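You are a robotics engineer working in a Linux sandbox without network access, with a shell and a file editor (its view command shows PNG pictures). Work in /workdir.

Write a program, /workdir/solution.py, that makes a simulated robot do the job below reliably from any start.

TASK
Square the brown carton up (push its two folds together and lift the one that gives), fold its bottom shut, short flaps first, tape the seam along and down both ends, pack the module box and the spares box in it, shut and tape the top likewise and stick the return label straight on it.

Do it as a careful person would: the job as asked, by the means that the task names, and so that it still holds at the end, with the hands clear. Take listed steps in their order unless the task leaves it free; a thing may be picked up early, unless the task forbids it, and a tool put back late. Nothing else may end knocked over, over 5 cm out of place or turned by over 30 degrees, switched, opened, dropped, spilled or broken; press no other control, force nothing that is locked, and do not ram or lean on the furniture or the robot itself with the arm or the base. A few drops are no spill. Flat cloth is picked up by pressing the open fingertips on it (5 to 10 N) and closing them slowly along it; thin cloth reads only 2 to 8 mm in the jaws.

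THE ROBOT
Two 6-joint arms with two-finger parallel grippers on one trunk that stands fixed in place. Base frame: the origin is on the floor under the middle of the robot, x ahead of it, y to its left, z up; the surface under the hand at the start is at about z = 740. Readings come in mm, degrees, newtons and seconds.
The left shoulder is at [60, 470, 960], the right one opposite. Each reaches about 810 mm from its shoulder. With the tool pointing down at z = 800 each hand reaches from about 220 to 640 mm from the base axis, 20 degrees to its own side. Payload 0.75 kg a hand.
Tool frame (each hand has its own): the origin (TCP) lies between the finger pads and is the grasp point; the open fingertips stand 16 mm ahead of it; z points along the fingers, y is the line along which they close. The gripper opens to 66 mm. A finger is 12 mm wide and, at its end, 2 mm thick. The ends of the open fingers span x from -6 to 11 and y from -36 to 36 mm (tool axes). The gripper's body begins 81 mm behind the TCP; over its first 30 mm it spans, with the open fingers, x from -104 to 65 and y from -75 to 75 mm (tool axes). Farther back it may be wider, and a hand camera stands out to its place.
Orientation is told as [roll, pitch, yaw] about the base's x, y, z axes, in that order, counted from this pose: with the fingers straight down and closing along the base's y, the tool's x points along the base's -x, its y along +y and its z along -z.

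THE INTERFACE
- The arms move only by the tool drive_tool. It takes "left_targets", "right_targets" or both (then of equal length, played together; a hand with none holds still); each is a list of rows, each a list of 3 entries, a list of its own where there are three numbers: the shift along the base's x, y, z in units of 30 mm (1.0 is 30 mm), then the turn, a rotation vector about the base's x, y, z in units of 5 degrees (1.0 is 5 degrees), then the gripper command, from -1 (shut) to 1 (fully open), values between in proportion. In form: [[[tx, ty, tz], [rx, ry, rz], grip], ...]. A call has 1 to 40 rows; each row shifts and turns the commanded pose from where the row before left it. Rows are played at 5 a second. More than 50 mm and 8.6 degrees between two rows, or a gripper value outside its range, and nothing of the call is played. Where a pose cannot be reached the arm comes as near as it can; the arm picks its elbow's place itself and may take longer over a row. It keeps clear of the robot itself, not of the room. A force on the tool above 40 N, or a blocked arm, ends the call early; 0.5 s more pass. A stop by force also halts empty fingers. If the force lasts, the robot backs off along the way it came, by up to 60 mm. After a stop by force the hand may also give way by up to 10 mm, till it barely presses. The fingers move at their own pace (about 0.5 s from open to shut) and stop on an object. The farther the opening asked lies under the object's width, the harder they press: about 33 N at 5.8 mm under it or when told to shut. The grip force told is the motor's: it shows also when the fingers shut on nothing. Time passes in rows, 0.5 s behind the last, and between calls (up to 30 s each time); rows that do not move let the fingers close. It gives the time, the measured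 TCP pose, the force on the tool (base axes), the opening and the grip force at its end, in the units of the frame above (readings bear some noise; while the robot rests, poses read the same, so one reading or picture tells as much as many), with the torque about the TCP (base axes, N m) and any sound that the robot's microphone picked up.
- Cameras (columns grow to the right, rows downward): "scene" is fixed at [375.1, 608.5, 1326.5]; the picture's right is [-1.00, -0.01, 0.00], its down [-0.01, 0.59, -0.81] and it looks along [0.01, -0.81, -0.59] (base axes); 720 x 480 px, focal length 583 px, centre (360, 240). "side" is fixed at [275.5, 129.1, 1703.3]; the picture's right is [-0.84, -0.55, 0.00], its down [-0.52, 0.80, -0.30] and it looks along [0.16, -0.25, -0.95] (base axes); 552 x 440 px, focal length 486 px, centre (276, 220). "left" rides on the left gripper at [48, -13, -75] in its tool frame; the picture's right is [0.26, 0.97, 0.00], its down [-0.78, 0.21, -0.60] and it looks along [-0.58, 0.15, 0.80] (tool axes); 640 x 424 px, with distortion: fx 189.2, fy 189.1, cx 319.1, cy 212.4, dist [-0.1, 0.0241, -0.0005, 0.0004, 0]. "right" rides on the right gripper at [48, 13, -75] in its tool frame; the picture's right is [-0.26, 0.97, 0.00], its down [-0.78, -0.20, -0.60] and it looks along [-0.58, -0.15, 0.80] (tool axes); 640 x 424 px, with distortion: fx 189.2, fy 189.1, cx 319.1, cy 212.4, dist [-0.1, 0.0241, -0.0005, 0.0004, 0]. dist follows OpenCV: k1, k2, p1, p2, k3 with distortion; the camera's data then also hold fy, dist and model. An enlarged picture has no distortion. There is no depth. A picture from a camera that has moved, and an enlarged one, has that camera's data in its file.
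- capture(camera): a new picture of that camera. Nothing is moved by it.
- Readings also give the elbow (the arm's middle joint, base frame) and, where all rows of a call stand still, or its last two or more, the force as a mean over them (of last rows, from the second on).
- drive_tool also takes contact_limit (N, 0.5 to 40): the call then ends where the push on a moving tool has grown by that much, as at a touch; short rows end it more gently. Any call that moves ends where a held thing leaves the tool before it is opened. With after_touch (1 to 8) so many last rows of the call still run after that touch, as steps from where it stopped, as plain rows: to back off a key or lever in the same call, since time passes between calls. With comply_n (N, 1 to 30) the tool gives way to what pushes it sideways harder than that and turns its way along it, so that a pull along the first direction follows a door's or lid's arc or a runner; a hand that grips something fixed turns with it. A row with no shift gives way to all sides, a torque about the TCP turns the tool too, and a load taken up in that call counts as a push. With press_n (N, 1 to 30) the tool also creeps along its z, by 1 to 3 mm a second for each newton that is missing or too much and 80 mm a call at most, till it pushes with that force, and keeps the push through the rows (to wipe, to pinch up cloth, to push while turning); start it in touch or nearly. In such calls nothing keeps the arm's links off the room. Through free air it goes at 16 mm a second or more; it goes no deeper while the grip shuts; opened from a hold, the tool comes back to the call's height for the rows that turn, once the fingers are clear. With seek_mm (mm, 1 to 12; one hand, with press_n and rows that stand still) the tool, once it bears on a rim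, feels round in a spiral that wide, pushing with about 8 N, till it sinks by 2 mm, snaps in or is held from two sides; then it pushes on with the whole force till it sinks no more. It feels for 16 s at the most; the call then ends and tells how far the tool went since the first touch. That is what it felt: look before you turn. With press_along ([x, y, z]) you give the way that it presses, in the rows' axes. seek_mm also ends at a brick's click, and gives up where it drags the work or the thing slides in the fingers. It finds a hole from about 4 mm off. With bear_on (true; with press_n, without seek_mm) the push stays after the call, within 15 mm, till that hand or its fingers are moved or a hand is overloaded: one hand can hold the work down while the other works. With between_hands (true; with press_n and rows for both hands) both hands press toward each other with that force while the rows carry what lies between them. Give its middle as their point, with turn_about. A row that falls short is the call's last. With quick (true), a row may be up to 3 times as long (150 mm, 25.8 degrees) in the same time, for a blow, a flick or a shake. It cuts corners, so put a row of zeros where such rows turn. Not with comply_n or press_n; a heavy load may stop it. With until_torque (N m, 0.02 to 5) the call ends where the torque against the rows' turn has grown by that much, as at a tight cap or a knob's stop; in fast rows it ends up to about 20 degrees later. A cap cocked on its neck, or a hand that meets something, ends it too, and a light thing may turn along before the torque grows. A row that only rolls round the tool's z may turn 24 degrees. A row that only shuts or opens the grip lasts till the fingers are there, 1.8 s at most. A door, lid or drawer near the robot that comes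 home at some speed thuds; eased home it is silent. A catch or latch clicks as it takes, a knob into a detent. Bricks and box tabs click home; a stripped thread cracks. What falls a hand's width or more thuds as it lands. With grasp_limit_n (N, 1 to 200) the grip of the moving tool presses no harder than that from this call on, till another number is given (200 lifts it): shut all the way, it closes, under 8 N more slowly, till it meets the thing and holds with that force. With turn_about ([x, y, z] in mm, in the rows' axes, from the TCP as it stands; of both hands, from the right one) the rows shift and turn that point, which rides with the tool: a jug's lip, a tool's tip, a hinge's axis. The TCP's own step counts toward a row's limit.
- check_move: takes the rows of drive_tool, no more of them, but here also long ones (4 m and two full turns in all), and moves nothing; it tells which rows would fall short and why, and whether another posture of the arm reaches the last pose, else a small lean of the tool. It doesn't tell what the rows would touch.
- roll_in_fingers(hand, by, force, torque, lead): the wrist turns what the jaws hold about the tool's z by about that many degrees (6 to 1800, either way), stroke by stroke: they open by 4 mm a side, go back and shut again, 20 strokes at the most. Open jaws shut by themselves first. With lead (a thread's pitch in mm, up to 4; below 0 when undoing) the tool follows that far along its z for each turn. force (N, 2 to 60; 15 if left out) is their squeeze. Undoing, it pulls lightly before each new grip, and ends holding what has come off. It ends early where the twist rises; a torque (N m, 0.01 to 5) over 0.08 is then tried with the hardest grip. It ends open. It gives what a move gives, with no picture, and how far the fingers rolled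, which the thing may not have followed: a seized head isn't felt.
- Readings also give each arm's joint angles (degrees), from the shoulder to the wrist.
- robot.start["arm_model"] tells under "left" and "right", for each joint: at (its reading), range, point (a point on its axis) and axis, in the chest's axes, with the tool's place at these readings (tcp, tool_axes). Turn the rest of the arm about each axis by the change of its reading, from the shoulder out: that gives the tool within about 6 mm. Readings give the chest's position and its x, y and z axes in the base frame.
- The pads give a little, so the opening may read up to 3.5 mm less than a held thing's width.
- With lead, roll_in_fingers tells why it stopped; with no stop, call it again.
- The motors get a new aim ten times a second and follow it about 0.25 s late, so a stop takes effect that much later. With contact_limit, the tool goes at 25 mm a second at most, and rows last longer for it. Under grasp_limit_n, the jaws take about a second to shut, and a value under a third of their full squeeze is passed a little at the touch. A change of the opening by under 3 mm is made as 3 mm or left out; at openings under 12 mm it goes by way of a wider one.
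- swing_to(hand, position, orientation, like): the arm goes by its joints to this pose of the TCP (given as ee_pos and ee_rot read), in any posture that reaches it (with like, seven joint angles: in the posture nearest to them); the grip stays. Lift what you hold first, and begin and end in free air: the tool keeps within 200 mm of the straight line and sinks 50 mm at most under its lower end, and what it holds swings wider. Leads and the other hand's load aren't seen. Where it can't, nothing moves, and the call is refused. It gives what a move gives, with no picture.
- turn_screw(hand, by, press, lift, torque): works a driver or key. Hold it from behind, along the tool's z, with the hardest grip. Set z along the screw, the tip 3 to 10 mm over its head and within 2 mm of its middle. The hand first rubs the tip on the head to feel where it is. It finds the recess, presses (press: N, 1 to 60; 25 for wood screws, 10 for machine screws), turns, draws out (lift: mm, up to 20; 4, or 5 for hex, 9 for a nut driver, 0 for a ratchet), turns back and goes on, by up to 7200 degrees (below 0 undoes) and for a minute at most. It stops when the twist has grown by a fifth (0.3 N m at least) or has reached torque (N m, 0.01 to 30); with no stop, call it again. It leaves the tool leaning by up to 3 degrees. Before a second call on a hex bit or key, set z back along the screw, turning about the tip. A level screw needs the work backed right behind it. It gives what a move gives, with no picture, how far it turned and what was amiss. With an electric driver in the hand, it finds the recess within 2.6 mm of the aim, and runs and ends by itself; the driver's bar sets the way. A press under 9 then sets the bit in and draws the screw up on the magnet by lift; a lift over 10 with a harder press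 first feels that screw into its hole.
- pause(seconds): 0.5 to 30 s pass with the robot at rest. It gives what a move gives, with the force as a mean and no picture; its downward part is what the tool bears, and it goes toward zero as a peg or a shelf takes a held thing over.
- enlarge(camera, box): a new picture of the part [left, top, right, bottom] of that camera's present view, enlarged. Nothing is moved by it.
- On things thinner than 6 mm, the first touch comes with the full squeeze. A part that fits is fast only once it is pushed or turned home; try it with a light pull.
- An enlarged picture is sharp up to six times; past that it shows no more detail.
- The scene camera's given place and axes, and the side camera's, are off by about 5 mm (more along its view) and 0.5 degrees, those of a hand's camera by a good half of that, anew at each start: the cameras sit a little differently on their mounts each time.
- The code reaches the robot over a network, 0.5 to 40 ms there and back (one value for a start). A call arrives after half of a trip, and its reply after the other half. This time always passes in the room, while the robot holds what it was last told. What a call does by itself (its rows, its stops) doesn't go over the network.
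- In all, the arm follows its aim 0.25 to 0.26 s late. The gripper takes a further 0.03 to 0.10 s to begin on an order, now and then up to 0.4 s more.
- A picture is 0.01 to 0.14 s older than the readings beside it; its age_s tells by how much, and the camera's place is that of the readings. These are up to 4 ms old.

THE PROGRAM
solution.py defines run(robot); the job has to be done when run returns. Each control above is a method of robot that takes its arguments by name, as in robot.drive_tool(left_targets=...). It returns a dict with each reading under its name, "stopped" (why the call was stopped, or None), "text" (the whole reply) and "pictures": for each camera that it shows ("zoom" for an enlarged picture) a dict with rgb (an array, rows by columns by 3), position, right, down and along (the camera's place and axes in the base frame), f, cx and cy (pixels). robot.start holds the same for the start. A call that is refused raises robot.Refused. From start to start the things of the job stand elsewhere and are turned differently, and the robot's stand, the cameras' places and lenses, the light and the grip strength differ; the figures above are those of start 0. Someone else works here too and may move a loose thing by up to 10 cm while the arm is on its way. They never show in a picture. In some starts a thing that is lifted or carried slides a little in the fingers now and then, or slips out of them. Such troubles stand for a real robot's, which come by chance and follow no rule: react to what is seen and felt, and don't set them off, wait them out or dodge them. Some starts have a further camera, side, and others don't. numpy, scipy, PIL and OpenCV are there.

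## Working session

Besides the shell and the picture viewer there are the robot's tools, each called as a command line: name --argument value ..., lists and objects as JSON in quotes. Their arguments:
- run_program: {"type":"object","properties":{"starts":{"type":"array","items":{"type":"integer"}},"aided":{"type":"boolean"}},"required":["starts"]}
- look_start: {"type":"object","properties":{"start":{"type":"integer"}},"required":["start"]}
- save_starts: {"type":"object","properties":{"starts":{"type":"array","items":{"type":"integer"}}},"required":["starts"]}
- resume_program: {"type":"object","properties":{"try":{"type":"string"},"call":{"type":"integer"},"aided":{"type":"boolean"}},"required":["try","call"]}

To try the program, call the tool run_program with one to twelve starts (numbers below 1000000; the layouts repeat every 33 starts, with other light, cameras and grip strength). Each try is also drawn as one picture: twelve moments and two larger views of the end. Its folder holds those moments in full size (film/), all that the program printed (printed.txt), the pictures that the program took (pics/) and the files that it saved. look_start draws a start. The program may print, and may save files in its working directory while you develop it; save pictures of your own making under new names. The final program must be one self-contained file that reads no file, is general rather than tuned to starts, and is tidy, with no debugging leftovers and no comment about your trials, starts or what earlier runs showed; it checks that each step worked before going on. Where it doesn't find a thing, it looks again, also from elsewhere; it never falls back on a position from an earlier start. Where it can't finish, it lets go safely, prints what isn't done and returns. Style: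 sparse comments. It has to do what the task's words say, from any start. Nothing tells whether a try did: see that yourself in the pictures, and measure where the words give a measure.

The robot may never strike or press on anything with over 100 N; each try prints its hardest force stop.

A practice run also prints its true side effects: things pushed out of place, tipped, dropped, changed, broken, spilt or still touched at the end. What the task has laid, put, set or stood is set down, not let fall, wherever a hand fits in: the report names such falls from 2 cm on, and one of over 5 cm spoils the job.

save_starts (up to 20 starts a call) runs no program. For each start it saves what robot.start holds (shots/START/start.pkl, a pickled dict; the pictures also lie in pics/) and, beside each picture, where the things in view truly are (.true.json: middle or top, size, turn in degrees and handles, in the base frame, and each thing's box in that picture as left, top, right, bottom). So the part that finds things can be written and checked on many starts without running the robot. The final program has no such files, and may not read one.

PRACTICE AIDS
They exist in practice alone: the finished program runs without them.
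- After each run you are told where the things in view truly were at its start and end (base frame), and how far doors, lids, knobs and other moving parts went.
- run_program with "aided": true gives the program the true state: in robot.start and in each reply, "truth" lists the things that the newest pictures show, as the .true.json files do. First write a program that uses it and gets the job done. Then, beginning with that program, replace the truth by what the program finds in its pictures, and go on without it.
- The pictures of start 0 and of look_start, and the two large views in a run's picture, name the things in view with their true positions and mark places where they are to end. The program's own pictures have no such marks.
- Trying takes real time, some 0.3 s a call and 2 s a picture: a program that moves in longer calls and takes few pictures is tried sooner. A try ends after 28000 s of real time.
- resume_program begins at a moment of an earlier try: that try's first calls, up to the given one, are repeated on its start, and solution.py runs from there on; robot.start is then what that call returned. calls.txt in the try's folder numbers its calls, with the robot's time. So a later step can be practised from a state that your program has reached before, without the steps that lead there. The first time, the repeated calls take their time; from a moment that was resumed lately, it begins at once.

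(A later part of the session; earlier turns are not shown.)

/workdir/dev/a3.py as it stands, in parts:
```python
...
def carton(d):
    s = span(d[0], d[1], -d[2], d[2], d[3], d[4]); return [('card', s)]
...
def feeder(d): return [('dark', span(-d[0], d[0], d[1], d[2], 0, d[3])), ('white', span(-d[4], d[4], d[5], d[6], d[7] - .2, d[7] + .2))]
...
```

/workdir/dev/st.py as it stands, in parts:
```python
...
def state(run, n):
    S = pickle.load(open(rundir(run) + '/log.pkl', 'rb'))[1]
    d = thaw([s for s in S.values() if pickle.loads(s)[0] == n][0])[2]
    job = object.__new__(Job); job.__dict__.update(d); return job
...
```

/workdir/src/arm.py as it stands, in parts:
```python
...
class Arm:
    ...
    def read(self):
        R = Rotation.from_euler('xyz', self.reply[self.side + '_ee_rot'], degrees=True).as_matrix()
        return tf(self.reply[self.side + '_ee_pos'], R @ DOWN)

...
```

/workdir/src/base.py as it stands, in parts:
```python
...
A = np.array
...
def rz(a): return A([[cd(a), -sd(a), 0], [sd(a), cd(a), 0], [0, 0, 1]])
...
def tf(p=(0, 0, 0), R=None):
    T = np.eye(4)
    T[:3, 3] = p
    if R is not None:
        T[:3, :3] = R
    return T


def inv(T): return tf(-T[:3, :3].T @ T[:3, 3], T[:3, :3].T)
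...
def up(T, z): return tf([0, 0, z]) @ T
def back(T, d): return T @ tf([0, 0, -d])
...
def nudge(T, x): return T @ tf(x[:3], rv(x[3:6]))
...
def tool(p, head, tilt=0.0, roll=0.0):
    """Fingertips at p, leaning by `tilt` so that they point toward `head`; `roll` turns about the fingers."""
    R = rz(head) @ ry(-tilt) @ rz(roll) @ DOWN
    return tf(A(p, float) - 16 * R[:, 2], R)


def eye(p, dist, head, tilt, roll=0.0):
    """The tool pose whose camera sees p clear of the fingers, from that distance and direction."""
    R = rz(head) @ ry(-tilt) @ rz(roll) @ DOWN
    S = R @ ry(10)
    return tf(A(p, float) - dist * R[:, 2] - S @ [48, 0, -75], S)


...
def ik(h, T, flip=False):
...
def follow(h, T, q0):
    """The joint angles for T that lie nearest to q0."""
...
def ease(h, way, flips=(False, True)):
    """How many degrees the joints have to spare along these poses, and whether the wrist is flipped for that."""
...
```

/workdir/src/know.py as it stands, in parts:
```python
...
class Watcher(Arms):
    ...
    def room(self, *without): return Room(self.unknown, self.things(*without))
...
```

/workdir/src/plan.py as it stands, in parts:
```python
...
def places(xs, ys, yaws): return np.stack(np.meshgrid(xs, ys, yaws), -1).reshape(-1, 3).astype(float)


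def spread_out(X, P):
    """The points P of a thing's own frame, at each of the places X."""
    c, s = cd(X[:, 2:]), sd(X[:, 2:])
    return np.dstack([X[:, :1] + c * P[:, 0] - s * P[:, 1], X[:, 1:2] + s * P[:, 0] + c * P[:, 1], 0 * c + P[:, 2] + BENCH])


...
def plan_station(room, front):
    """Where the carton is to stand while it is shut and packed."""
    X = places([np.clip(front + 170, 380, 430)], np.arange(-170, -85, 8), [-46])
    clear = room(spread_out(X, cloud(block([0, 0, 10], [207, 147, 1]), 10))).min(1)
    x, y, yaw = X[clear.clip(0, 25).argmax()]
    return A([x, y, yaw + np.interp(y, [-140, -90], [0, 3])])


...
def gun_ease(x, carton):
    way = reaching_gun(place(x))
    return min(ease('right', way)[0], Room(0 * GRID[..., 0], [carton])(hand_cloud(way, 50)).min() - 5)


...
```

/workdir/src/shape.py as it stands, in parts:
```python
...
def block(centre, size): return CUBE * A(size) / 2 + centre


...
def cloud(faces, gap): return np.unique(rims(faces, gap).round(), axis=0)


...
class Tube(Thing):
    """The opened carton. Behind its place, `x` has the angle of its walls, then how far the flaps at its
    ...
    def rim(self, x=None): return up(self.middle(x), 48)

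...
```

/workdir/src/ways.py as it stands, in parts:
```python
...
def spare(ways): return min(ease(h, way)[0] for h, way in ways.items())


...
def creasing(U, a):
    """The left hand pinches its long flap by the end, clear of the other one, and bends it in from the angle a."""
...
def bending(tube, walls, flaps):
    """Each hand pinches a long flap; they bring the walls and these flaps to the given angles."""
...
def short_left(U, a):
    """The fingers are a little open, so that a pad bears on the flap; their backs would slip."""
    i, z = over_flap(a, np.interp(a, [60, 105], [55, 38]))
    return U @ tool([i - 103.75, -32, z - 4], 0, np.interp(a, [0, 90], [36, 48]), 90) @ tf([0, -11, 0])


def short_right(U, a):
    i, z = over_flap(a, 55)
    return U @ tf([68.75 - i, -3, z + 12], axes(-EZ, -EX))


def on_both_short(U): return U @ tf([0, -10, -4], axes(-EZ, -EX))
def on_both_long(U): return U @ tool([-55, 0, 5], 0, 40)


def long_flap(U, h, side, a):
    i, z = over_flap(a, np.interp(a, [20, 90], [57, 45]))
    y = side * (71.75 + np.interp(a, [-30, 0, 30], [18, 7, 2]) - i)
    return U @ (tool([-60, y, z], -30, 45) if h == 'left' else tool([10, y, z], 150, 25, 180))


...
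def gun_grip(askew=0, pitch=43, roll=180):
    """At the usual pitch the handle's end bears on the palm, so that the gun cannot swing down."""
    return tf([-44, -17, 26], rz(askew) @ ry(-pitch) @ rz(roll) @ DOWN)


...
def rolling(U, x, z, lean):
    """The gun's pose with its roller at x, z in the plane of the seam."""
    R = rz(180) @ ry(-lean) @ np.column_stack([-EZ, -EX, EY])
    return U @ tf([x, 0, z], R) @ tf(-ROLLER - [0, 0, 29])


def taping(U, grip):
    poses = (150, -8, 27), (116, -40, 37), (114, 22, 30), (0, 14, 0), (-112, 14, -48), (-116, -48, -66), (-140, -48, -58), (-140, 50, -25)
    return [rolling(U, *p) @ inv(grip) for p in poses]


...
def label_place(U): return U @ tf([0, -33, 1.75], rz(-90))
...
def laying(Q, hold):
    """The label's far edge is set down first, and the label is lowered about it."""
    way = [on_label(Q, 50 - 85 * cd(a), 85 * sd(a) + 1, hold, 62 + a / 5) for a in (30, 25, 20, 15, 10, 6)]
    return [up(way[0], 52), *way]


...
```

```bash
cd /workdir; cat > /tmp/k1.py <<'E'
exec(open('/workdir/dev/st.py').read())
r='155_start248'
j=state(r,552); print('station',j.station.round(1),'carton',j.carton.x.round(1), 'offset', j.right.offset.round(1))
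U=j.carton.rim()
g0=inv(gun_grip()); g=nudge(np.eye(4),A([4.1,0.6,1.5,1.1,-8.1,1]))@g0
for name,grip in (('nominal',g0),('held',g)):
    print(name, ease('right',taping(U,grip)), [ease('right', taping(U @ tf(R=rz(turn)), grip))[0].__round__(1) for turn in (-4,4)])
    q=None
    fl=ease('right',taping(U,grip))[1]
    for p in ((150,-8,27),(116,-40,37),(114,22,30),(0,14,0),(-90,12,-44),(-112,15,-50),(-124,3,-55),(-125,-20,-66),(-131,-30,-66),(-115,-20,-66),(-115,-46,-66),(-140,-46,-58),(-140,50,-25)):
        T=inv(j.right.foot)@rolling(U,*p)@inv(grip)
        q=ik('right',T,fl) if q is None else follow('right',T,q)
        print(p,None if q is None else q.round(1))
E
python3 /tmp/k1.py; grep -n "SEE carton\|STEP\|slide" runs/155_start248/log.txt | cut -c1-130 | sed -n 1,70p
```

```text
station [415. -90. -43.] carton [405.  -90.6 -45.6  90.   95.1  90.1  91.   90. ] offset [-1.1  0.3  0.3  3.7 -0.7  4.8]
nominal (12.076050718963067, False) [4.3, 13.5]
(150, -8, 27) [  5.8  27.   82.4  57.1  56.1 -54.4]
(116, -40, 37) [  4.8  33.4  85.1  66.6  58.3 -59.6]
(114, 22, 30) [  7.9  23.2  84.5  57.6  56.9 -50. ]
(0, 14, 0) [ 44.    4.  102.    0.5  27.2  -0.8]
(-90, 12, -44) [ 85.4  29.9  77.  -64.4  68.2  44.5]
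(-112, 15, -50) [ 89.4  37.7  67.1 -66.4  75.2  40.8]
(-124, 3, -55) [ 91.7  44.8  60.4 -68.7  79.4  39.1]
(-125, -20, -66) [ 94.3  57.6  50.2 -74.5  85.4  35.1]
(-131, -30, -66) [ 94.6  59.9  47.7 -74.3  85.8  34.9]
(-115, -20, -66) [ 93.6  55.6  54.3 -74.8  84.2  36.9]
(-115, -46, -66) [ 93.6  58.1  54.5 -75.1  83.5  39.6]
(-140, -46, -58) [ 93.6  54.5  54.2 -70.4  81.2  41. ]
(-140, 50, -25) [ 81.3  20.8  74.4 -49.   62.4  40.7]
held (3.755088231571065, False) [-99.0, 12.4]
(150, -8, 27) [  6.2  31.2  71.6  47.8  65.9 -46.1]
(116, -40, 37) [  4.9  37.3  74.7  56.9  66.8 -50.9]
(114, 22, 30) [  8.1  27.7  73.7  49.1  67.  -42.4]
(0, 14, 0) [43.4  7.2 93.3  2.4 40.9 -3.7]
(-90, 12, -44) [ 84.8  34.4  65.4 -56.1  76.7  34.9]
(-112, 15, -50) [ 88.8  43.5  53.2 -59.4  84.4  31.1]
(-124, 3, -55) [ 91.1  51.8  44.  -62.4  88.9  28.6]
(-125, -20, -66) [ 93.8  68.9  25.2 -69.9  95.8  20.8]
(-131, -30, -66) None
(-115, -20, -66) [ 93.1  64.4  34.1 -69.6  93.7  24.8]
(-115, -46, -66) [ 93.1  66.5  34.9 -69.5  92.7  27.6]
(-140, -46, -58) [ 93.   62.7  34.8 -64.2  91.   29.1]
(-140, 50, -25) [ 80.2  25.6  62.5 -40.5  72.6  31.1]
1:[0] STEP 0 finding the things
12:[26] STEP 1 squaring the carton up
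36:[59] SEE carton flat [432 17 -86] m0.76 s82 err [-1 3 0] z740 a2 up1.00
45:[70] SEE carton lying [382 59 -90 2 0 0 0 0] m0.97 s237 err [-0 3 0 -0 0 0 0 0] z740 a2 up1.00 of [196, 196, 237, 48, 23, 13]
48:[75] SEE carton flat [383 58 -90] m0.96 s180 err [0 3 -0] z740 a2 up1.00
55:[83] SEE carton flat [381 56 -89] m0.84 s105 err [-2 1 1] z740 a2 up1.00
85:[115] SEE carton lying [371 61 -92 85 0 0 0 0] m0.92 s215 err [-0 3 -0 -0 0 0 0 0] z740 a85 up1.00 of [214, 7, 10, 14, 214, 16]
86:[115] STEP 2 standing it on end
89:[120] SEE carton lying [371 61 -92 84 0 0 0 0] m0.87 s125 err [-0 3 -0 -1 0 0 0 0] z740 a85 up1.00
93:[126] SEE carton lying [371 60 -92 85 0 0 0 0] m0.88 s131 err [-0 3 -0 -0 0 0 0 0] z740 a85 up1.00
101:[136] SEE carton inverted [352 -92 -83 83 3 -1 2 5] m0.86 s237 err [-1 4 0 -0 2 -1 1 5] z859 up-1.000
102:[137] slide:2001 r [276 -190 1059] e[-0 -1 1] 0d F[6 6 4] w39.6
103:[138] slide:2002 l [324 31 1057] e[-1 1 -1] 0d F[-8 10 -6] w0.0
104:[139] slide:2002 r [286 -101 1012] e[1 -0 -1] 1d F[-5 -7 -3] w39.6
105:[142] SEE carton inverted [352 -92 -83 83 3 4 1 5] m0.89 s203 err [-1 4 -0 -1 3 4 1 5] z859 up-1.000
106:[143] slide:2002 r [287 -101 1013] e[0 -0 0] 1d F[-6 -9 -4] w39.6
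107:[144] slide:2003 r [283 -103 953] e[0 -2 0] 0d F[2 1 4] w39.6
109:[146] slide:2005 r [369 -142 953] e[1 -2 0] 1d F[1 2 5] w2.5
112:[149] slide:2008 l [347 16 1057] e[-1 0 -1] 0d F[-4 9 -3] w0.0 | r [330 -183 1058] e[-0 -2 0] 1d F[6 8 4] w36.5
113:[152] SEE carton inverted [419 -99 -43 77 2 1 3 4] m0.93 s275 err [0 3 -0 0 1 1 2 4] z859 up-1.000
114:[152] STEP 3 shutting and taping its bottom
117:[157] SEE carton inverted [419 -100 -43 78 4 2 1 3] m0.92 s172 err [-0 3 0 0 2 2 0 3] z859 up-1.000
126:[168] SEE carton inverted [414 -97 -39 94 3 -0 1 2] m0.88 s244 err [0 3 1 0 2 -0 1 2] z859 up-1.000
131:[174] SEE carton inverted [414 -96 -39 94 0 1 4 1] m0.74 s136 err [0 4 0 -0 -1 1 4 1] z859 up-1.000
133:[178] SEE carton inverted [414 -96 -39 94 0 1 4 1] m0.74 s140 err [0 4 1 -0 -1 1 4 1] z859 up-1.000
140:[187] SEE carton inverted [406 -94 -40 91 -0 101 5 102] m0.82 s157 err [0 4 -0 0 -1 -3 4 10] z859 up-1.000
150:[199] SEE carton inverted [406 -94 -39 91 0 90 56 90] m0.92 s142 err [0 3 0 1 -0 3 1 2] z859 up-1.000
164:[215] SEE carton inverted [404 -95 -39 91 91 90 37 90] m0.80 s87 err [2 7 1 -0 1 0 6 0] z859 up-1.000
177:[230] SEE carton inverted [402 -100 -38 91 90 90 91 90] m0.75 s120 err [0 3 1 0 -0 0 1 0] z859 up-1.000 of [120, 44, 65, 97, 1
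226:[286] SEE carton inverted [404 -93 -38 92 88 90 91 90] m0.93 s253 err [-0 3 0 1 -2 -0 1 0] z859 up-1.000 of [253, 61, 118, 207
229:[290] STEP 4 turning it over
233:[296] SEE carton inverted [403 -92 -40 90 90 90 90 90] m0.93 s177 err [-1 4 -1 -1 -0 0 -0 0] z859 up-1.000
238:[303] SEE carton inverted [403 -91 -40 90 90 90 90 90] m0.87 s141 err [-1 4 -1 -1 -0 0 nan 0] z859 up-1.000
249:[316] SEE carton upright [365 -20 -132 90 2 5 1 3] m0.90 s236 err [-0 4 0 1 2 5 -0 3] z790 up1.000
250:[316] STEP 5 spreading its flaps
251:[317] slide:2001 r [294 -125 1004] e[-0 1 2] 0d F[3 3 -3] w39.8
252:[318] slide:2002 l [313 156 949] e[2 -1 2] 1d F[8 -6 -1] w65.9
253:[319] slide:2002 r [313 25 945] e[-1 -1 0] 0d F[-10 -21 -5] w39.8
254:[322] SEE carton upright [363 -22 -132 90 1 6 2 4] m0.91 s182 err [-2 2 -0 1 1 6 1 4] z790 up1.000
255:[323] slide:2002 r [310 24 939] e[-2 -1 -5] 0d F[12 25 4] w39.8
256:[324] slide:2003 r [310 24 885] e[-1 -1 1] 0d F[1 4 4] w39.8
258:[326] slide:2005 r [367 -142 884] e[0 -0 -0] 1d F[5 6 1] w2.5
261:[329] slide:2008 l [347 15 1001] e[-1 -1 -0] 0d F[-5 9 -3] w65.9 | r [330 -182 1004] e[0 -0 2] 0d F[7 8 2] w36.5
262:[332] SEE carton upright [411 -90 -43 90 4 4 1 3] m0.92 s249 err [-1 2 -0 1 3 4 0 3] z790 up1.000
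265:[337] SEE carton upright [411 -90 -43 90 3 3 1 0] m0.89 s122 err [-1 2 0 1 3 3 -0 0] z790 up1.000
274:[348] SEE carton upright [408 -90 -45 90 -27 4 -24 3] m0.95 s273 err [-1 2 -0 1 0 4 2 3] z790 up1.000
275:[348] STEP 6 packing the module box
313:[401] SEE carton upright [408 -90 -45 90 -28 -2 -25 3] m0.79 s135 err [-1 2 -1 1 -1 -2 1 3] z790 up1.000
322:[410] STEP 7 packing the spares box
356:[459] SEE carton upright [407 -91 -45 90 -21 -2 -26 2] m0.81 s133 err [-1 2 -0 1 6 -2 -0 2] z790 up1.000
366:[469] STEP 8 shutting and taping its top
373:[477] SEE carton upright [407 -91 -46 90 -26 1 -22 6] m0.84 s174 err [-1 3 -1 1 1 1 4 6] z790 up1.000
375:[481] SEE carton upright [407 -91 -46 90 -27 1 -22 6] m0.84 s174 err [-1 3 -1 1 0 1 4 6] z790 up1.000
382:[490] SEE carton upright [406 -90 -46 89 -26 100 -22 100] m0.85 s148 err [-1 2 -0 0 1 -6 4 1] z790 up1.000
393:[503] SEE carton upright [404 -89 -46 89 -24 90 55 90] m0.89 s111 err [-2 3 -0 0 3 2 -0 4] z790 up1.000
410:[522] SEE carton upright [405 -89 -45 89 93 90 31 90] m0.94 s109 err [-1 3 1 0 3 0 -0 0] z790 up1.000
423:[537] SEE carton upright [405 -91 -46 90 95 90 91 90] m0.91 s166 err [-1 2 -0 1 5 0 2 0] z790 up1.000 of [165, 60, 81, 137, 15
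468:[590] SEE carton upright [405 -89 -45 90 95 90 92 90] m0.95 s225 err [-1 2 -0 1 5 0 2 0] z790 up1.000 of [224, 53, 112, 218, 2
471:[595] SEE carton upright [405 -88 -45 90 95 90 93 90] m0.93 s152 err [-0 3 0 1 5 0 2 0] z790 up1.000
477:[603] SEE carton upright [405 -87 -45 90 90 90 96 90] m0.90 s117 err [-0 4 0 1 0 0 5 0] z790 up1.000
488:[616] SEE carton upright [405 -89 -45 90 96 90 91 90] m0.91 s181 err [-0 2 -0 1 5 0 1 0] z790 up1.000 of [180, 58, 75, 133, 15
534:[669] SEE carton upright [404 -88 -45 90 96 90 93 90] m0.96 s224 err [-1 2 -0 1 5 0 2 0] z790 up1.000 of [224, 54, 111, 217, 2
537:[673] STEP 9 peeling the label off
554:[698] STEP 10 sticking it on
557:[703] SEE carton upright [404 -87 -45 90 90 90 90 90] m0.94 s188 err [-1 3 -1 1 -0 0 -0 0] z790 up1.000
595:[744] SEE carton upright [404 -87 -45 90 90 90 90 90] m0.96 s227 err [-1 2 0 1 -0 0 -0 0] z790 up1.000
597:[747] STEP 11 putting the tape gun back
```

```bash
cd /workdir; cat > /tmp/k2.py <<'E'
import re,glob,numpy as np
np.set_printoptions(suppress=True,precision=1,linewidth=200)
rows=[]
for f in sorted(glob.glob('/workdir/runs/1[2-5]*/log.txt')):
    L=[l for l in open(f) if 'HELD tape gun' in l]
    v=[[float(a) for a in re.findall(r'-?\d+\.?\d*',l.split('gun m')[1].split('err')[0])] for l in L]
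    for a,b in zip(v[::2],v[1::2]):
        if len(a)==7 and len(b)==7: rows.append(np.array(a[1:])+b[1:])
R=np.array(rows); print(len(R)); print(np.percentile(R,[0,2,10,30,50,70,90,98,100],axis=0))
E
python3 /tmp/k2.py
cat > /tmp/k3.py <<'E'
exec(open('/workdir/dev/st.py').read())
import os
seen={}
for d in sorted(glob.glob('/workdir/runs/1[0-5]*')):
    if not os.path.exists(d+'/log.pkl'): continue
    r=d.split('/')[-1]
    try: j=state(r,26)
    except Exception: continue
    seen[int(r.split('start')[1])%33]=r
for k in sorted(seen):
    j=state(seen[k],26); print(k,seen[k],'front',j.front,'station',plan_station(j.room(j.carton,*j.boxes),j.front).round(),'gun',j.gun.x.round(),'feeder',j.feeder.x.round())
E
python3 /tmp/k3.py
```

```text
145
[[ -6.   -1.4  -4.4  -0.1 -14.4  -2.1]
 [ -3.   -1.   -2.2   0.  -12.2  -0.6]
 [ -1.2  -0.7  -1.6   0.4 -10.4  -0.4]
 [  0.3  -0.4  -0.4   0.7  -9.2  -0.1]
 [  1.4  -0.2   0.4   0.8  -7.4   0. ]
 [  2.5   0.1   1.3   1.   -1.8   0.1]
 [  3.7   0.4   2.6   1.3  -0.4   0.4]
 [  4.6   0.6   4.1   1.7   0.1   0.7]
 [  5.3   1.1   6.    2.3   0.9   0.9]]
0 127_start33 front 250.0 station [ 420. -170.  -46.] gun [ 442. -527.   11.] feeder [ 489.  139. -106.]
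1 127_start34 front 295.0 station [ 430. -170.  -46.] gun [ 500. -465.    0.] feeder [565. 151. -96.]
2 127_start35 front 240.0 station [ 410. -170.  -46.] gun [ 495. -483.   22.] feeder [570. 126. -97.]
3 131_start69 front 200.0 station [ 380. -170.  -46.] gun [ 441. -498.    6.] feeder [ 473.   93. -103.]
4 109_start4 front 195.0 station [ 380. -170.  -46.] gun [ 504. -558.    4.] feeder [508.  29. -86.]
5 131_start38 front 300.0 station [ 430. -170.  -46.] gun [ 500. -409.   10.] feeder [584. 130. -61.]
6 153_start237 front 195.0 station [ 380. -170.  -46.] gun [ 397. -533.   -7.] feeder [466.  27. -81.]
7 108_start7 front 290.0 station [ 430. -170.  -46.] gun [ 503. -503.    5.] feeder [581. 100. -90.]
8 142_start140 front 295.0 station [ 430. -170.  -46.] gun [ 521. -422.   24.] feeder [639. 138. -61.]
9 109_start9 front 245.0 station [ 415. -170.  -46.] gun [ 470. -471.  -10.] feeder [ 568.  117. -102.]
10 148_start208 front 345.0 station [ 430. -170.  -46.] gun [ 555. -497.    5.] feeder [631. 106. -90.]
11 155_start242 front 195.0 station [ 380. -170.  -46.] gun [ 530. -412.   -3.] feeder [467. 251. -82.]
12 139_start144 front 300.0 station [ 430. -170.  -46.] gun [ 521. -516.   21.] feeder [553.  44. -95.]
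13 142_start145 front 200.0 station [ 380. -170.  -46.] gun [ 381. -477.   -1.] feeder [503.  98. -78.]
14 122_start47 front 240.0 station [ 410. -170.  -46.] gun [ 425. -411.    3.] feeder [467. 197. -95.]
15 142_start147 front 200.0 station [ 380. -146.  -46.] gun [ 381. -365.    5.] feeder [ 508.  216. -114.]
16 131_start49 front 195.0 station [ 380. -170.  -46.] gun [ 434. -402.    6.] feeder [467. 125. -86.]
17 155_start248 front 245.0 station [415. -90. -43.] gun [ 430. -302.   10.] feeder [581. 254. -87.]
18 142_start150 front 200.0 station [ 380. -170.  -46.] gun [ 468. -351.    3.] feeder [419. 282. -74.]
19 139_start151 front 245.0 station [ 415. -170.  -46.] gun [ 491. -470.   -1.] feeder [523.  49. -85.]
20 122_start53 front 195.0 station [ 380. -170.  -46.] gun [ 493. -399.    1.] feeder [ 484.  223. -104.]
21 115_start21 front 245.0 station [ 415. -170.  -46.] gun [ 453. -412.   -8.] feeder [ 539.  194. -102.]
22 122_start22 front 190.0 station [ 380. -170.  -46.] gun [ 445. -430.    2.] feeder [ 482.  213. -101.]
23 126_start23 front 245.0 station [ 415. -170.  -46.] gun [ 510. -551.    4.] feeder [ 550.   25. -123.]
24 139_start156 front 195.0 station [ 380. -170.  -46.] gun [ 431. -465.   -2.] feeder [445. 150. -93.]
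25 139_start157 front 200.0 station [ 380. -122.  -45.] gun [ 450. -291.    3.] feeder [ 465.  332. -106.]
26 126_start26 front 295.0 station [ 430. -170.  -46.] gun [ 493. -544.   12.] feeder [588. 105. -88.]
27 133_start60 front 195.0 station [ 380. -170.  -46.] gun [ 395. -471.   14.] feeder [484. 157. -98.]
28 142_start160 front 200.0 station [ 380. -170.  -46.] gun [ 514. -563.    6.] feeder [446. 107. -68.]
29 126_start29 front 195.0 station [ 380. -170.  -46.] gun [ 403. -554.    5.] feeder [483.  48. -90.]
30 126_start30 front 240.0 station [ 410. -170.  -46.] gun [ 490. -419.   22.] feeder [561. 154. -88.]
31 126_start31 front 295.0 station [ 430. -170.  -46.] gun [ 526. -512.    1.] feeder [609.  65. -77.]
32 126_start32 front 240.0 station [ 410. -170.  -46.] gun [ 465. -478.   15.] feeder [522.  90. -95.]
```

```bash
cd /workdir; cat > /tmp/k4.py <<'E'
exec(open('/workdir/dev/st.py').read())
g0=inv(gun_grip())
poses=(150,-8,27),(132,-37,35),(115,-37,37),(114,22,30),(0,14,0),(-90,12,-44),(-124,3,-55),(-125,-20,-66),(-115,-46,-66),(-140,-46,-58),(-140,50,-25)
def tape_ease(x,pitch,state='upright'):
    U=Tube(state,x).rim(); g=nudge(np.eye(4),A([2,0,1,1,pitch,0]))@g0
    return ease('right',[rolling(U,*p)@inv(g) for p in poses])[0]
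def others(x,state):
    t=Tube(state,x); U=t.rim()
    e=dict(sl=ease('left',[up(short_left(U,-15),70)]+[short_left(U,a) for a in range(-15,106,15)])[0],
      sr=ease('right',[up(short_right(U,-12),50)]+[short_right(U,a) for a in range(-15,106,15)]+[on_both_short(U),up(on_both_short(U),110)])[0],
      cr=ease('left',creasing(U,0 if state=='inverted' else -25))[0],
      ll=ease('left',[back(long_flap(U,'left',1,25),65)]+[long_flap(U,'left',1,a) for a in (25,60,90)]+[on_both_long(U),U@tool([-70,55,3],-50,45)])[0],
      lr=ease('right',[back(long_flap(U,'right',-1,-35),65)]+[long_flap(U,'right',-1,a) for a in (-35,0,30,60,90)])[0])
    if state=='upright':
        e['bend']=spare(bending(t,90,-60)); e['lab']=max(ease('left',laying(label_place(U),(a,r)))[0] for a in (0,-10,10) for r in (90,-90))
    else: e['sq']=spare(bending(t,132,0))
    return ' '.join(f'{k}{v:.0f}' for k,v in e.items())
for x,y in ((415,-170),(380,-170),(430,-170),(380,-146),(380,-122),(415,-90),(405,-90),(390,-90)):
    print('---',x,y)
    for yaw in (-52,-48,-44,-40,-36,-32,-28):
        X=[x,y,yaw]
        print(yaw,'up',[round(tape_ease(X,p)) for p in (0,-9,-12)],others(X,'upright'),'| inv',[round(tape_ease(X,p,'inverted')) for p in (0,-9,-12)],others(X,'inverted'))
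E
python3 /tmp/k4.py
```

```text
--- 415 -170
-52 up [18, 16, 14] sl23 sr40 cr22 ll17 lr40 bend10 lab21 | inv [28, 21, 18] sl28 sr35 cr12 ll22 lr40 sq26
-48 up [18, 21, 19] sl22 sr40 cr22 ll20 lr40 bend15 lab20 | inv [30, 27, 25] sl26 sr34 cr15 ll26 lr40 sq27
-44 up [18, 21, 22] sl20 sr40 cr20 ll19 lr40 bend20 lab18 | inv [30, 31, 29] sl24 sr33 cr26 ll25 lr40 sq28
-40 up [18, 21, 21] sl18 sr40 cr18 ll17 lr40 bend23 lab19 | inv [29, 24, 16] sl21 sr32 cr26 ll24 lr40 sq28
-36 up [18, 16, 13] sl15 sr39 cr16 ll16 lr40 bend26 lab17 | inv [25, -99, -99] sl14 sr32 cr24 ll22 lr40 sq28
-32 up [16, -99, -99] sl11 sr39 cr13 ll15 lr40 bend26 lab15 | inv [13, -99, -99] sl-99 sr31 cr21 ll19 lr39 sq28
-28 up [6, -99, -99] sl5 sr38 cr10 ll13 lr41 bend24 lab13 | inv [-99, -99, -99] sl-99 sr30 cr17 ll16 lr36 sq27
--- 380 -170
-52 up [18, 16, 14] sl25 sr40 cr25 ll18 lr40 bend16 lab23 | inv [27, 21, 18] sl31 sr38 cr13 ll24 lr40 sq32
-48 up [18, 21, 19] sl20 sr40 cr23 ll16 lr40 bend18 lab22 | inv [30, 27, 25] sl29 sr38 cr23 ll24 lr40 sq32
-44 up [18, 21, 22] sl16 sr40 cr21 ll15 lr40 bend21 lab22 | inv [29, 32, 30] sl27 sr37 cr30 ll22 lr40 sq33
-40 up [18, 21, 22] sl14 sr40 cr19 ll12 lr40 bend24 lab21 | inv [29, 33, 33] sl24 sr36 cr27 ll22 lr40 sq33
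-36 up [18, 21, 22] sl12 sr40 cr17 ll14 lr40 bend28 lab19 | inv [28, 29, 27] sl21 sr36 cr25 ll23 lr40 sq33
-32 up [18, 21, 19] sl11 sr40 cr14 ll15 lr41 bend25 lab17 | inv [28, 19, 10] sl7 sr35 cr22 ll22 lr40 sq32
-28 up [17, 13, 9] sl10 sr40 cr11 ll12 lr41 bend17 lab15 | inv [23, -99, -99] sl-99 sr34 cr18 ll19 lr38 sq31
--- 430 -170
-52 up [18, 16, 14] sl22 sr38 cr19 ll15 lr40 bend14 lab20 | inv [28, 21, 18] sl26 sr33 cr21 ll19 lr40 sq23
-48 up [18, 21, 19] sl20 sr38 cr21 ll18 lr40 bend13 lab19 | inv [30, 27, 25] sl24 sr32 cr12 ll23 lr40 sq25
-44 up [18, 21, 22] sl19 sr38 cr20 ll19 lr40 bend17 lab17 | inv [30, 27, 22] sl22 sr31 cr23 ll24 lr40 sq26
-40 up [18, 18, 16] sl16 sr38 cr18 ll18 lr40 bend21 lab18 | inv [27, 11, -99] sl19 sr30 cr25 ll22 lr40 sq26
-36 up [18, 9, -99] sl13 sr37 cr15 ll16 lr40 bend24 lab16 | inv [19, -99, -99] sl9 sr29 cr23 ll20 lr40 sq26
-32 up [10, -99, -99] sl9 sr36 cr12 ll14 lr40 bend24 lab14 | inv [-99, -99, -99] sl-99 sr28 cr20 ll17 lr38 sq26
-28 up [-99, -99, -99] sl-0 sr35 cr9 ll11 lr40 bend23 lab12 | inv [-99, -99, -99] sl-99 sr27 cr16 ll13 lr35 sq25
--- 380 -146
-52 up [16, 9, 4] sl17 sr40 cr28 ll15 lr40 bend17 lab27 | inv [22, 12, 0] sl36 sr37 cr14 ll23 lr40 sq37
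-48 up [18, 16, 14] sl13 sr40 cr26 ll12 lr40 bend20 lab25 | inv [27, 21, 18] sl29 sr36 cr23 ll22 lr40 sq38
-44 up [18, 21, 19] sl19 sr40 cr25 ll11 lr40 bend22 lab25 | inv [30, 27, 25] sl24 sr35 cr33 ll21 lr40 sq38
-40 up [18, 21, 22] sl21 sr40 cr23 ll5 lr40 bend25 lab25 | inv [30, 32, 30] sl20 sr35 cr31 ll19 lr40 sq36
-36 up [18, 21, 22] sl23 sr40 cr21 ll6 lr40 bend29 lab23 | inv [29, 29, 26] sl17 sr34 cr29 ll20 lr40 sq35
-32 up [18, 21, 18] sl20 sr40 cr17 ll8 lr40 bend24 lab22 | inv [29, 18, 7] sl15 sr33 cr26 ll21 lr40 sq33
-28 up [18, 13, 8] sl17 sr40 cr13 ll6 lr40 bend17 lab20 | inv [22, -99, -99] sl13 sr32 cr23 ll20 lr40 sq31
--- 380 -122
-52 up [10, -99, -99] sl12 sr39 cr30 ll10 lr40 bend13 lab30 | inv [14, -99, -99] sl33 sr35 cr14 ll21 lr40 sq40
-48 up [16, 9, 4] sl16 sr39 cr29 ll7 lr40 bend19 lab29 | inv [22, 12, 0] sl26 sr34 cr23 ll19 lr40 sq39
-44 up [18, 16, 14] sl19 sr39 cr28 ll3 lr40 bend24 lab28 | inv [28, 21, 18] sl20 sr34 cr32 ll19 lr40 sq38
-40 up [18, 21, 19] sl22 sr39 cr26 ll-1 lr40 bend27 lab28 | inv [30, 27, 25] sl16 sr33 cr34 ll16 lr40 sq36
-36 up [18, 21, 22] sl24 sr38 cr22 ll-6 lr40 bend28 lab27 | inv [30, 29, 25] sl13 sr32 cr33 ll16 lr40 sq34
-32 up [18, 20, 17] sl25 sr38 cr17 ll1 lr40 bend24 lab26 | inv [29, 16, 2] sl11 sr31 cr30 ll19 lr40 sq33
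-28 up [18, 12, 2] sl22 sr38 cr13 ll2 lr40 bend16 lab24 | inv [22, -99, -99] sl24 sr30 cr27 ll18 lr40 sq31
--- 415 -90
-52 up [-99, -99, -99] sl7 sr31 cr31 ll10 lr39 bend11 lab31 | inv [-99, -99, -99] sl24 sr27 cr11 ll21 lr39 sq38
-48 up [8, -99, -99] sl12 sr30 cr31 ll6 lr39 bend18 lab31 | inv [12, -99, -99] sl31 sr26 cr15 ll20 lr39 sq36
-44 up [15, 7, 2] sl16 sr30 cr30 ll4 lr39 bend23 lab30 | inv [21, 10, -99] sl23 sr25 cr24 ll18 lr39 sq34
-40 up [18, 15, 13] sl20 sr30 cr29 ll-1 lr39 bend27 lab29 | inv [27, 20, 11] sl18 sr21 cr32 ll18 lr39 sq32
-36 up [18, 14, 10] sl22 sr30 cr27 ll-6 lr39 bend29 lab30 | inv [24, -99, -99] sl14 sr17 cr34 ll15 lr39 sq30
-32 up [14, -99, -99] sl24 sr29 cr25 ll-13 lr38 bend27 lab28 | inv [4, -99, -99] sl11 sr11 cr34 ll15 lr39 sq28
-28 up [-99, -99, -99] sl26 sr27 cr23 ll-4 lr36 bend23 lab27 | inv [-99, -99, -99] sl23 sr1 cr32 ll17 lr39 sq25
--- 405 -90
-52 up [-99, -99, -99] sl9 sr32 cr31 ll8 lr39 bend9 lab31 | inv [-99, -99, -99] sl24 sr29 cr12 ll20 lr39 sq38
-48 up [8, -99, -99] sl13 sr32 cr32 ll5 lr39 bend17 lab32 | inv [11, -99, -99] sl27 sr28 cr17 ll20 lr39 sq37
-44 up [15, 7, 1] sl17 sr32 cr31 ll1 lr39 bend22 lab31 | inv [21, 9, -99] sl21 sr27 cr26 ll17 lr39 sq35
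-40 up [18, 15, 13] sl21 sr31 cr29 ll-4 lr39 bend26 lab31 | inv [27, 20, 17] sl16 sr25 cr32 ll17 lr39 sq33
-36 up [18, 18, 15] sl23 sr31 cr28 ll-11 lr40 bend29 lab30 | inv [27, 8, -99] sl12 sr23 cr34 ll14 lr39 sq31
-32 up [18, 6, -99] sl25 sr31 cr26 ll-17 lr39 bend26 lab29 | inv [17, -99, -99] sl21 sr19 cr34 ll14 lr39 sq29
-28 up [8, -99, -99] sl26 sr29 cr23 ll-9 lr38 bend21 lab27 | inv [-99, -99, -99] sl23 sr13 cr32 ll17 lr39 sq27
--- 390 -90
-52 up [-99, -99, -99] sl10 sr34 cr32 ll4 lr40 bend24 lab32 | inv [-99, -99, -99] sl25 sr31 cr13 ll19 lr39 sq40
-48 up [7, -99, -99] sl15 sr34 cr32 ll2 lr40 bend16 lab33 | inv [11, -99, -99] sl23 sr30 cr20 ll18 lr39 sq38
-44 up [15, 6, 0] sl19 sr33 cr31 ll-5 lr40 bend21 lab31 | inv [20, 8, -99] sl17 sr29 cr30 ll16 lr39 sq36
-40 up [18, 15, 12] sl22 sr33 cr30 ll-7 lr40 bend25 lab32 | inv [27, 20, 16] sl13 sr28 cr32 ll15 lr39 sq34
-36 up [18, 20, 18] sl24 sr33 cr28 ll-21 lr40 bend28 lab31 | inv [31, 22, 13] sl20 sr27 cr34 ll12 lr39 sq32
-32 up [18, 15, 11] sl26 sr33 cr26 ll-20 lr40 bend24 lab30 | inv [25, -99, -99] sl22 sr25 cr35 ll14 lr39 sq31
-28 up [15, -99, -99] sl27 sr32 cr23 ll-15 lr40 bend19 lab28 | inv [8, -99, -99] sl24 sr23 cr32 ll15 lr39 sq29
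```

```bash
cd /workdir; cat > /tmp/k5.py <<'E'
import re,glob,numpy as np
np.set_printoptions(suppress=True,precision=1,linewidth=200)
rows={'inverted':[], 'upright':[]}
for f in sorted(glob.glob('/workdir/runs/1[2-5]*/log.txt')):
    last=first=None
    for l in open(f):
        m=re.search(r'SEE carton (inverted|upright) \[(-?\d+) (-?\d+) (-?\d+)',l)
        if m: last=(m[1],np.array([float(m[i]) for i in (2,3,4)]))
        if 'MARK fold_short' in l: first=last
        if 'TROUBLE' in l:
            if 'reach' in l or 'joint' in l or 'get there' in l: print(f.split('/')[-2],l.strip()[:140], last)
            first=None
        if 'MARK tape' in l and first and first[0]==last[0]:
            rows[last[0]].append(np.r_[last[1],last[1]-first[1]]); first=None
for k,R in rows.items():
    R=np.array(R); print(k,len(R)); print(np.percentile(R,[0,2,10,30,50,70,90,98,100],axis=0))
E
python3 /tmp/k5.py; grep -h "Trouble" runs/14[6-9]*/printed.txt runs/15[0-4]*/printed.txt | cut -c1-130 | sed 's/row [0-9]*/row/' | sort | uniq -c | sort -rn
```

```text
132_start44 [263] TROUBLE the tape gun is hard to reach <lambda>:2210 <lambda>:2226 seal:1865 take_gun:1803 grasp:1483 approach:1450 <lambda>:1483 plan: ('inverted', array([ 373., -163.,  -46.]))
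133_start51 [616] TROUBLE the tape gun is hard to reach seal:1865 take_gun:1803 grasp:1483 approach:1450 <lambda>:1483 plan:1797 ('upright', array([ 375., -175.,  -48.]))
139_start140 [474] TROUBLE the right arm cannot get there seal:1904 g:2235 tape:1858 enter:875 route:866 ('inverted', array([ 446., -158.,  -34.]))
139_start140 [531] TROUBLE the right arm cannot get there seal:1904 g:2235 tape:1858 enter:875 route:866 ('inverted', array([ 445., -156.,  -34.]))
139_start140 [589] TROUBLE the right arm cannot get there seal:1904 g:2235 tape:1858 enter:875 route:866 ('inverted', array([ 445., -154.,  -34.]))
139_start140 [647] TROUBLE the right arm cannot get there seal:1904 g:2235 tape:1858 enter:875 route:866 ('inverted', array([ 443., -153.,  -34.]))
139_start140 [706] TROUBLE the right arm cannot get there seal:1904 g:2235 tape:1858 enter:875 route:866 ('inverted', array([ 442., -151.,  -34.]))
139_start140 [765] TROUBLE the right arm cannot get there seal:1904 g:2235 tape:1858 enter:875 route:866 ('inverted', array([ 441., -149.,  -33.]))
142_start149 [337] TROUBLE the tape gun is hard to reach seal:1916 take_gun:1834 grasp:1506 approach:1473 <lambda>:1506 plan:1828 ('inverted', array([405., -89., -44.]))
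142_start149 [829] TROUBLE the tape gun is hard to reach seal:1916 take_gun:1834 grasp:1506 approach:1473 <lambda>:1506 plan:1828 ('upright', array([414., -90., -40.]))
142_start149 [866] TROUBLE the right arm cannot get there seal:1916 take_gun:1832 shove_gun:1816 grasp:1506 approach:1467 enter:875 route:866 ('upright', array([ 418., -110.,  -44.]))
142_start149 [902] TROUBLE the right arm cannot get there seal:1916 take_gun:1832 shove_gun:1816 grasp:1506 approach:1467 enter:875 route:866 ('upright', array([ 418., -110.,  -44.]))
142_start149 [938] TROUBLE the right arm cannot get there seal:1916 take_gun:1832 shove_gun:1816 grasp:1506 approach:1467 enter:875 route:866 ('upright', array([ 418., -110.,  -44.]))
142_start149 [974] TROUBLE the right arm cannot get there seal:1916 take_gun:1832 shove_gun:1816 grasp:1506 approach:1467 enter:875 route:866 ('upright', array([ 418., -110.,  -44.]))
142_start149 [1010] TROUBLE the right arm cannot get there seal:1916 take_gun:1832 shove_gun:1816 grasp:1506 approach:1467 enter:875 route:866 ('upright', array([ 418., -110.,  -44.]))
142_start149 [1046] TROUBLE the right arm cannot get there seal:1916 take_gun:1832 shove_gun:1816 grasp:1506 approach:1467 enter:875 route:866 ('upright', array([ 418., -110.,  -44.]))
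155_start248 [573] TROUBLE the right arm is at the end of a joint seal:1940 g:2274 tape:1907 go:831 vet:769 ('upright', array([405., -91., -46.]))
inverted 50
[[ 357.  -184.   -52.   -20.    -7.    -4. ]
 [ 358.  -180.1  -52.   -19.    -7.    -3. ]
 [ 360.  -176.   -51.   -17.    -6.    -2.1]
 [ 366.  -173.   -48.   -14.3   -5.    -1. ]
 [ 369.  -170.   -47.   -13.    -3.     0. ]
 [ 397.6 -166.7  -46.   -11.    -2.     1. ]
 [ 404.3 -122.6  -43.9  -10.     1.     3. ]
 [ 410.   -94.9  -39.    -7.     2.     4. ]
 [ 411.   -89.   -38.    -6.     3.     6. ]]
upright 42
[[ 368.  -178.   -50.    -5.    -8.    -2. ]
 [ 368.8 -177.2  -49.2   -5.    -8.    -2. ]
 [ 373.1 -176.   -49.    -3.    -6.    -1. ]
 [ 377.  -173.   -48.    -2.    -3.     0. ]
 [ 379.  -172.   -47.    -1.5   -2.     0. ]
 [ 410.  -169.3  -47.    -1.    -1.     0. ]
 [ 424.9 -144.4  -46.     1.     1.     1. ]
 [ 430.4  -91.   -44.8    3.4    2.2    1. ]
 [ 432.   -91.   -44.     5.     3.     1. ]]
      8 Trouble with squaring the carton up: there is no room to turn the carton over
      7 Trouble with packing the module box: the module box is hemmed in
      4 Trouble with sticking it on: swing_to was refused: it found no way there; nothing moved
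      4 Trouble with shutting and taping its top: the right arm is at the end of a joint
      4 Trouble with packing the spares box: the spares box has moved
      3 Trouble with squaring the carton up: stopped in row (left hand): the held thing left the tool; the commanded pose is now the mea
      3 Trouble with packing the module box: the module box has moved
      2 Trouble with shutting and taping its top: stopped in row (right hand): the held thing left the tool; the commanded pose is now t
      2 Trouble with shutting and taping its bottom: stopped in row (right hand): the held thing left the tool; the commanded pose is no
      1 Trouble with squaring the carton up: there is no room to square the carton up
      1 Trouble with squaring the carton up: the spares box does not come down in its place
      1 Trouble with squaring the carton up: the module box has moved
      1 Trouble with squaring the carton up: the folds do not give
      1 Trouble with squaring the carton up: stopped in row (right hand): the force on the tool passed its limit at 46 N (the readings a
      1 Trouble with squaring the carton up: stopped in row (left hand): the force on the tool passed its limit at 40 N (the readings ar
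      1 Trouble with shutting and taping its top: the tape has not run from end to end
      1 Trouble with shutting and taping its top: the tape gun is hard to reach while the flaps are held
      1 Trouble with shutting and taping its top: the right arm does not reach that far
      1 Trouble with shutting and taping its top: the card is not between the fingers
      1 Trouble with shutting and taping its top: stopped in row (right hand): the held thing left the tool; the commanded pose is now 
      1 Trouble with shutting and taping its bottom: the tape has not run from end to end
      1 Trouble with shutting and taping its bottom: stopped in row (right hand): the force on the tool passed its limit at 49 N (the re
      1 Trouble with packing the spares box: stopped in row (left hand): the held thing left the tool; the commanded pose is now the mea
      1 Trouble with packing the module box: the fingers do not get down round the module box
```

```bash
cd /workdir; cat > /tmp/k6.py <<'E'
exec(open('/workdir/dev/st.py').read())
for x in ([380,-114,-44],[380,-114,-40],[405,-90,-44]):
    U=Tube('upright',x).rim()
    way=[back(long_flap(U,'left',1,25),65)]+[long_flap(U,'left',1,a) for a in (25,60,90)]+[on_both_long(U),U@tool([-70,55,35],-50,45),U@tool([-70,55,3],-50,45)]
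    q=ik('left',way[0]); print(x)
    for T in way: q=follow('left',T,q); print(q.round(), round(ease('left',[T,T@tf([0,0,.1])])[0]))
for r in ('155_start248','142_start149','139_start157','142_start147','142_start150'):
    j=state(r,26); room=j.room(j.carton,*j.boxes); front=j.front
    X = places(np.clip(front + A([170, 150, 135]), 380, 430), np.arange(-170, -85, 8), [-46])
    clear = room(spread_out(X, cloud(block([0, 0, 10], [207, 147, 1]), 10))).min(1)
    x=X[clear.clip(0,25).argmax()]; print(r,j.station,x,clear.reshape(-1,3).T.round(), gun_ease(j.gun.x,Tube('inverted',x,90,[90]*4)),gun_ease(j.gun.x,Tube('inverted',j.station,90,[90]*4)))
E
python3 /tmp/k6.py; cat dev/mc2.py
```

```text
[380, -114, -44]
[ 50.  16. 102.  42.  25. -56.] 43
[ 53.  27.  94.  44.  22. -57.] 36
[ 55.  30.  94.  47.  18. -59.] 28
[ 56.  33.  94.  55.  16. -67.] 23
[  68.   37.   84.  143.  -26. -127.] 33
[ 47.  32.  89.  55.  39. -85.] 38
[ 47.  36.  90.  60.  37. -91.] 34
[380, -114, -40]
[ 53.  15. 104.  35.  21. -46.] 35
[ 55.  26.  95.  38.  18. -47.] 28
[ 57.  30.  95.  39.  14. -47.] 21
[ 58.  33.  95.  48.  12. -57.] 15
[  70.   38.   82.  140.  -30. -121.] 32
[ 49.  31.  92.  56.  34. -83.] 39
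[ 49.  34.  93.  62.  32. -90.] 36
[405, -90, -44]
[ 45.  16. 102.  46.  28. -63.] 45
[ 48.  27.  94.  48.  24. -64.] 41
[ 51.  30.  95.  52.  20. -67.] 33
[ 51.  33.  95.  60.  18. -75.] 28
[  64.   35.   88.  145.  -23. -131.] 35
[ 43.  32.  88.  55.  42. -88.] 38
[ 43.  36.  89.  60.  40. -94.] 34
155_start248 [415. -90. -43.] [ 380. -114.  -46.] [[ 0.  0.  0.  0.  0.  0.  0.  0. 10. 15. 25.]
 [ 0.  0.  0.  0.  0.  5. 10. 15. 20. 25. 30.]
 [ 0.  0.  0.  0. 10. 10. 20. 25. 30. 30. 30.]] 20.70507633277674 20.70507633277674
142_start149 [415. -90. -43.] [ 380. -114.  -46.] [[ 0.  0.  0.  0.  0.  0.  0.  0. 10. 15. 25.]
 [ 0.  0.  0.  0.  0.  5. 10. 15. 20. 25. 30.]
 [ 0.  0.  0.  0. 10. 10. 20. 25. 30. 30. 30.]] 20.802553123863817 20.802553123863817
139_start157 [ 380. -122.  -46.] [ 380. -122.  -46.] [[ 0.  0.  5. 10. 15. 20. 25. 30. 30. 30. 30.]
 [ 0.  0.  5. 10. 15. 20. 25. 30. 30. 30. 30.]
 [ 0.  0.  5. 10. 15. 20. 25. 30. 30. 30. 30.]] 15.0 15.0
142_start147 [ 380. -146.  -46.] [ 380. -146.  -46.] [[ 5. 10. 20. 30. 30. 30. 30. 30. 30. 30. 30.]
 [ 5. 10. 20. 30. 30. 30. 30. 30. 30. 30. 30.]
 [ 5. 10. 20. 30. 30. 30. 30. 30. 30. 30. 30.]] -1.707621083996969 -1.707621083996969
142_start150 [ 380. -170.  -46.] [ 380. -170.  -46.] [[30. 30. 30. 30. 30. 30. 30. 30. 30. 30. 30.]
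 [30. 30. 30. 30. 30. 30. 30. 30. 30. 30. 30.]
 [30. 30. 30. 30. 30. 30. 30. 30. 30. 30. 30.]] 10.0 10.0
# python3 dev/mc2.py seed n [layouts]: calibration-sized errors in what the survey found; steps run dry with their retries
import sys
a = sys.argv[1:]; sys.argv = ['x']
exec(open('/workdir/dev/mc.py').read())
from scipy import ndimage as _n
for seed in range(int(a[0]), int(a[0]) + int(a[1])):
    for k in (map(int, a[2:]) if a[2:] else range(33)):
        rng = np.random.default_rng([k, seed]); t0 = time.time()
        j = object.__new__(Job); j.__dict__.update(thaw(open(f'/workdir/dev/mc/{k}_1.pkl', 'rb').read()))
        d = rng.choice([-5, 0, 5], 2); df = d[0] + rng.choice([-5, 0, 5])
        j.unknown = _n.shift(j.unknown, tuple(d // 5), order=0, mode='nearest'); j.front += df
        for t in j.things(): t.x = t.x + np.r_[d + rng.normal(0, 2, 2), rng.normal(0, 1), np.zeros(len(t.x) - 3)]
        j.station = plan_station(j.room(j.carton, *j.boxes), j.front)
        f = io.StringIO(); out = []; res = 'ok'
        with contextlib.redirect_stdout(f):
            for i, (name, step) in list(enumerate(j.steps()))[1:]:
                for j.attempt in range(8):
                    try:
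                        if j.attempt: j.let_go(); j.review()
                        step(); break
                    except Trouble as why: out.append(f'{i}:{why}')
                else: res = 'FAIL'; break
        print(k, seed, res, d, df, out[:1], len(out), [l.strip()[:50] for l in f.getvalue().splitlines() if 'gap' in l], flush=True)
```

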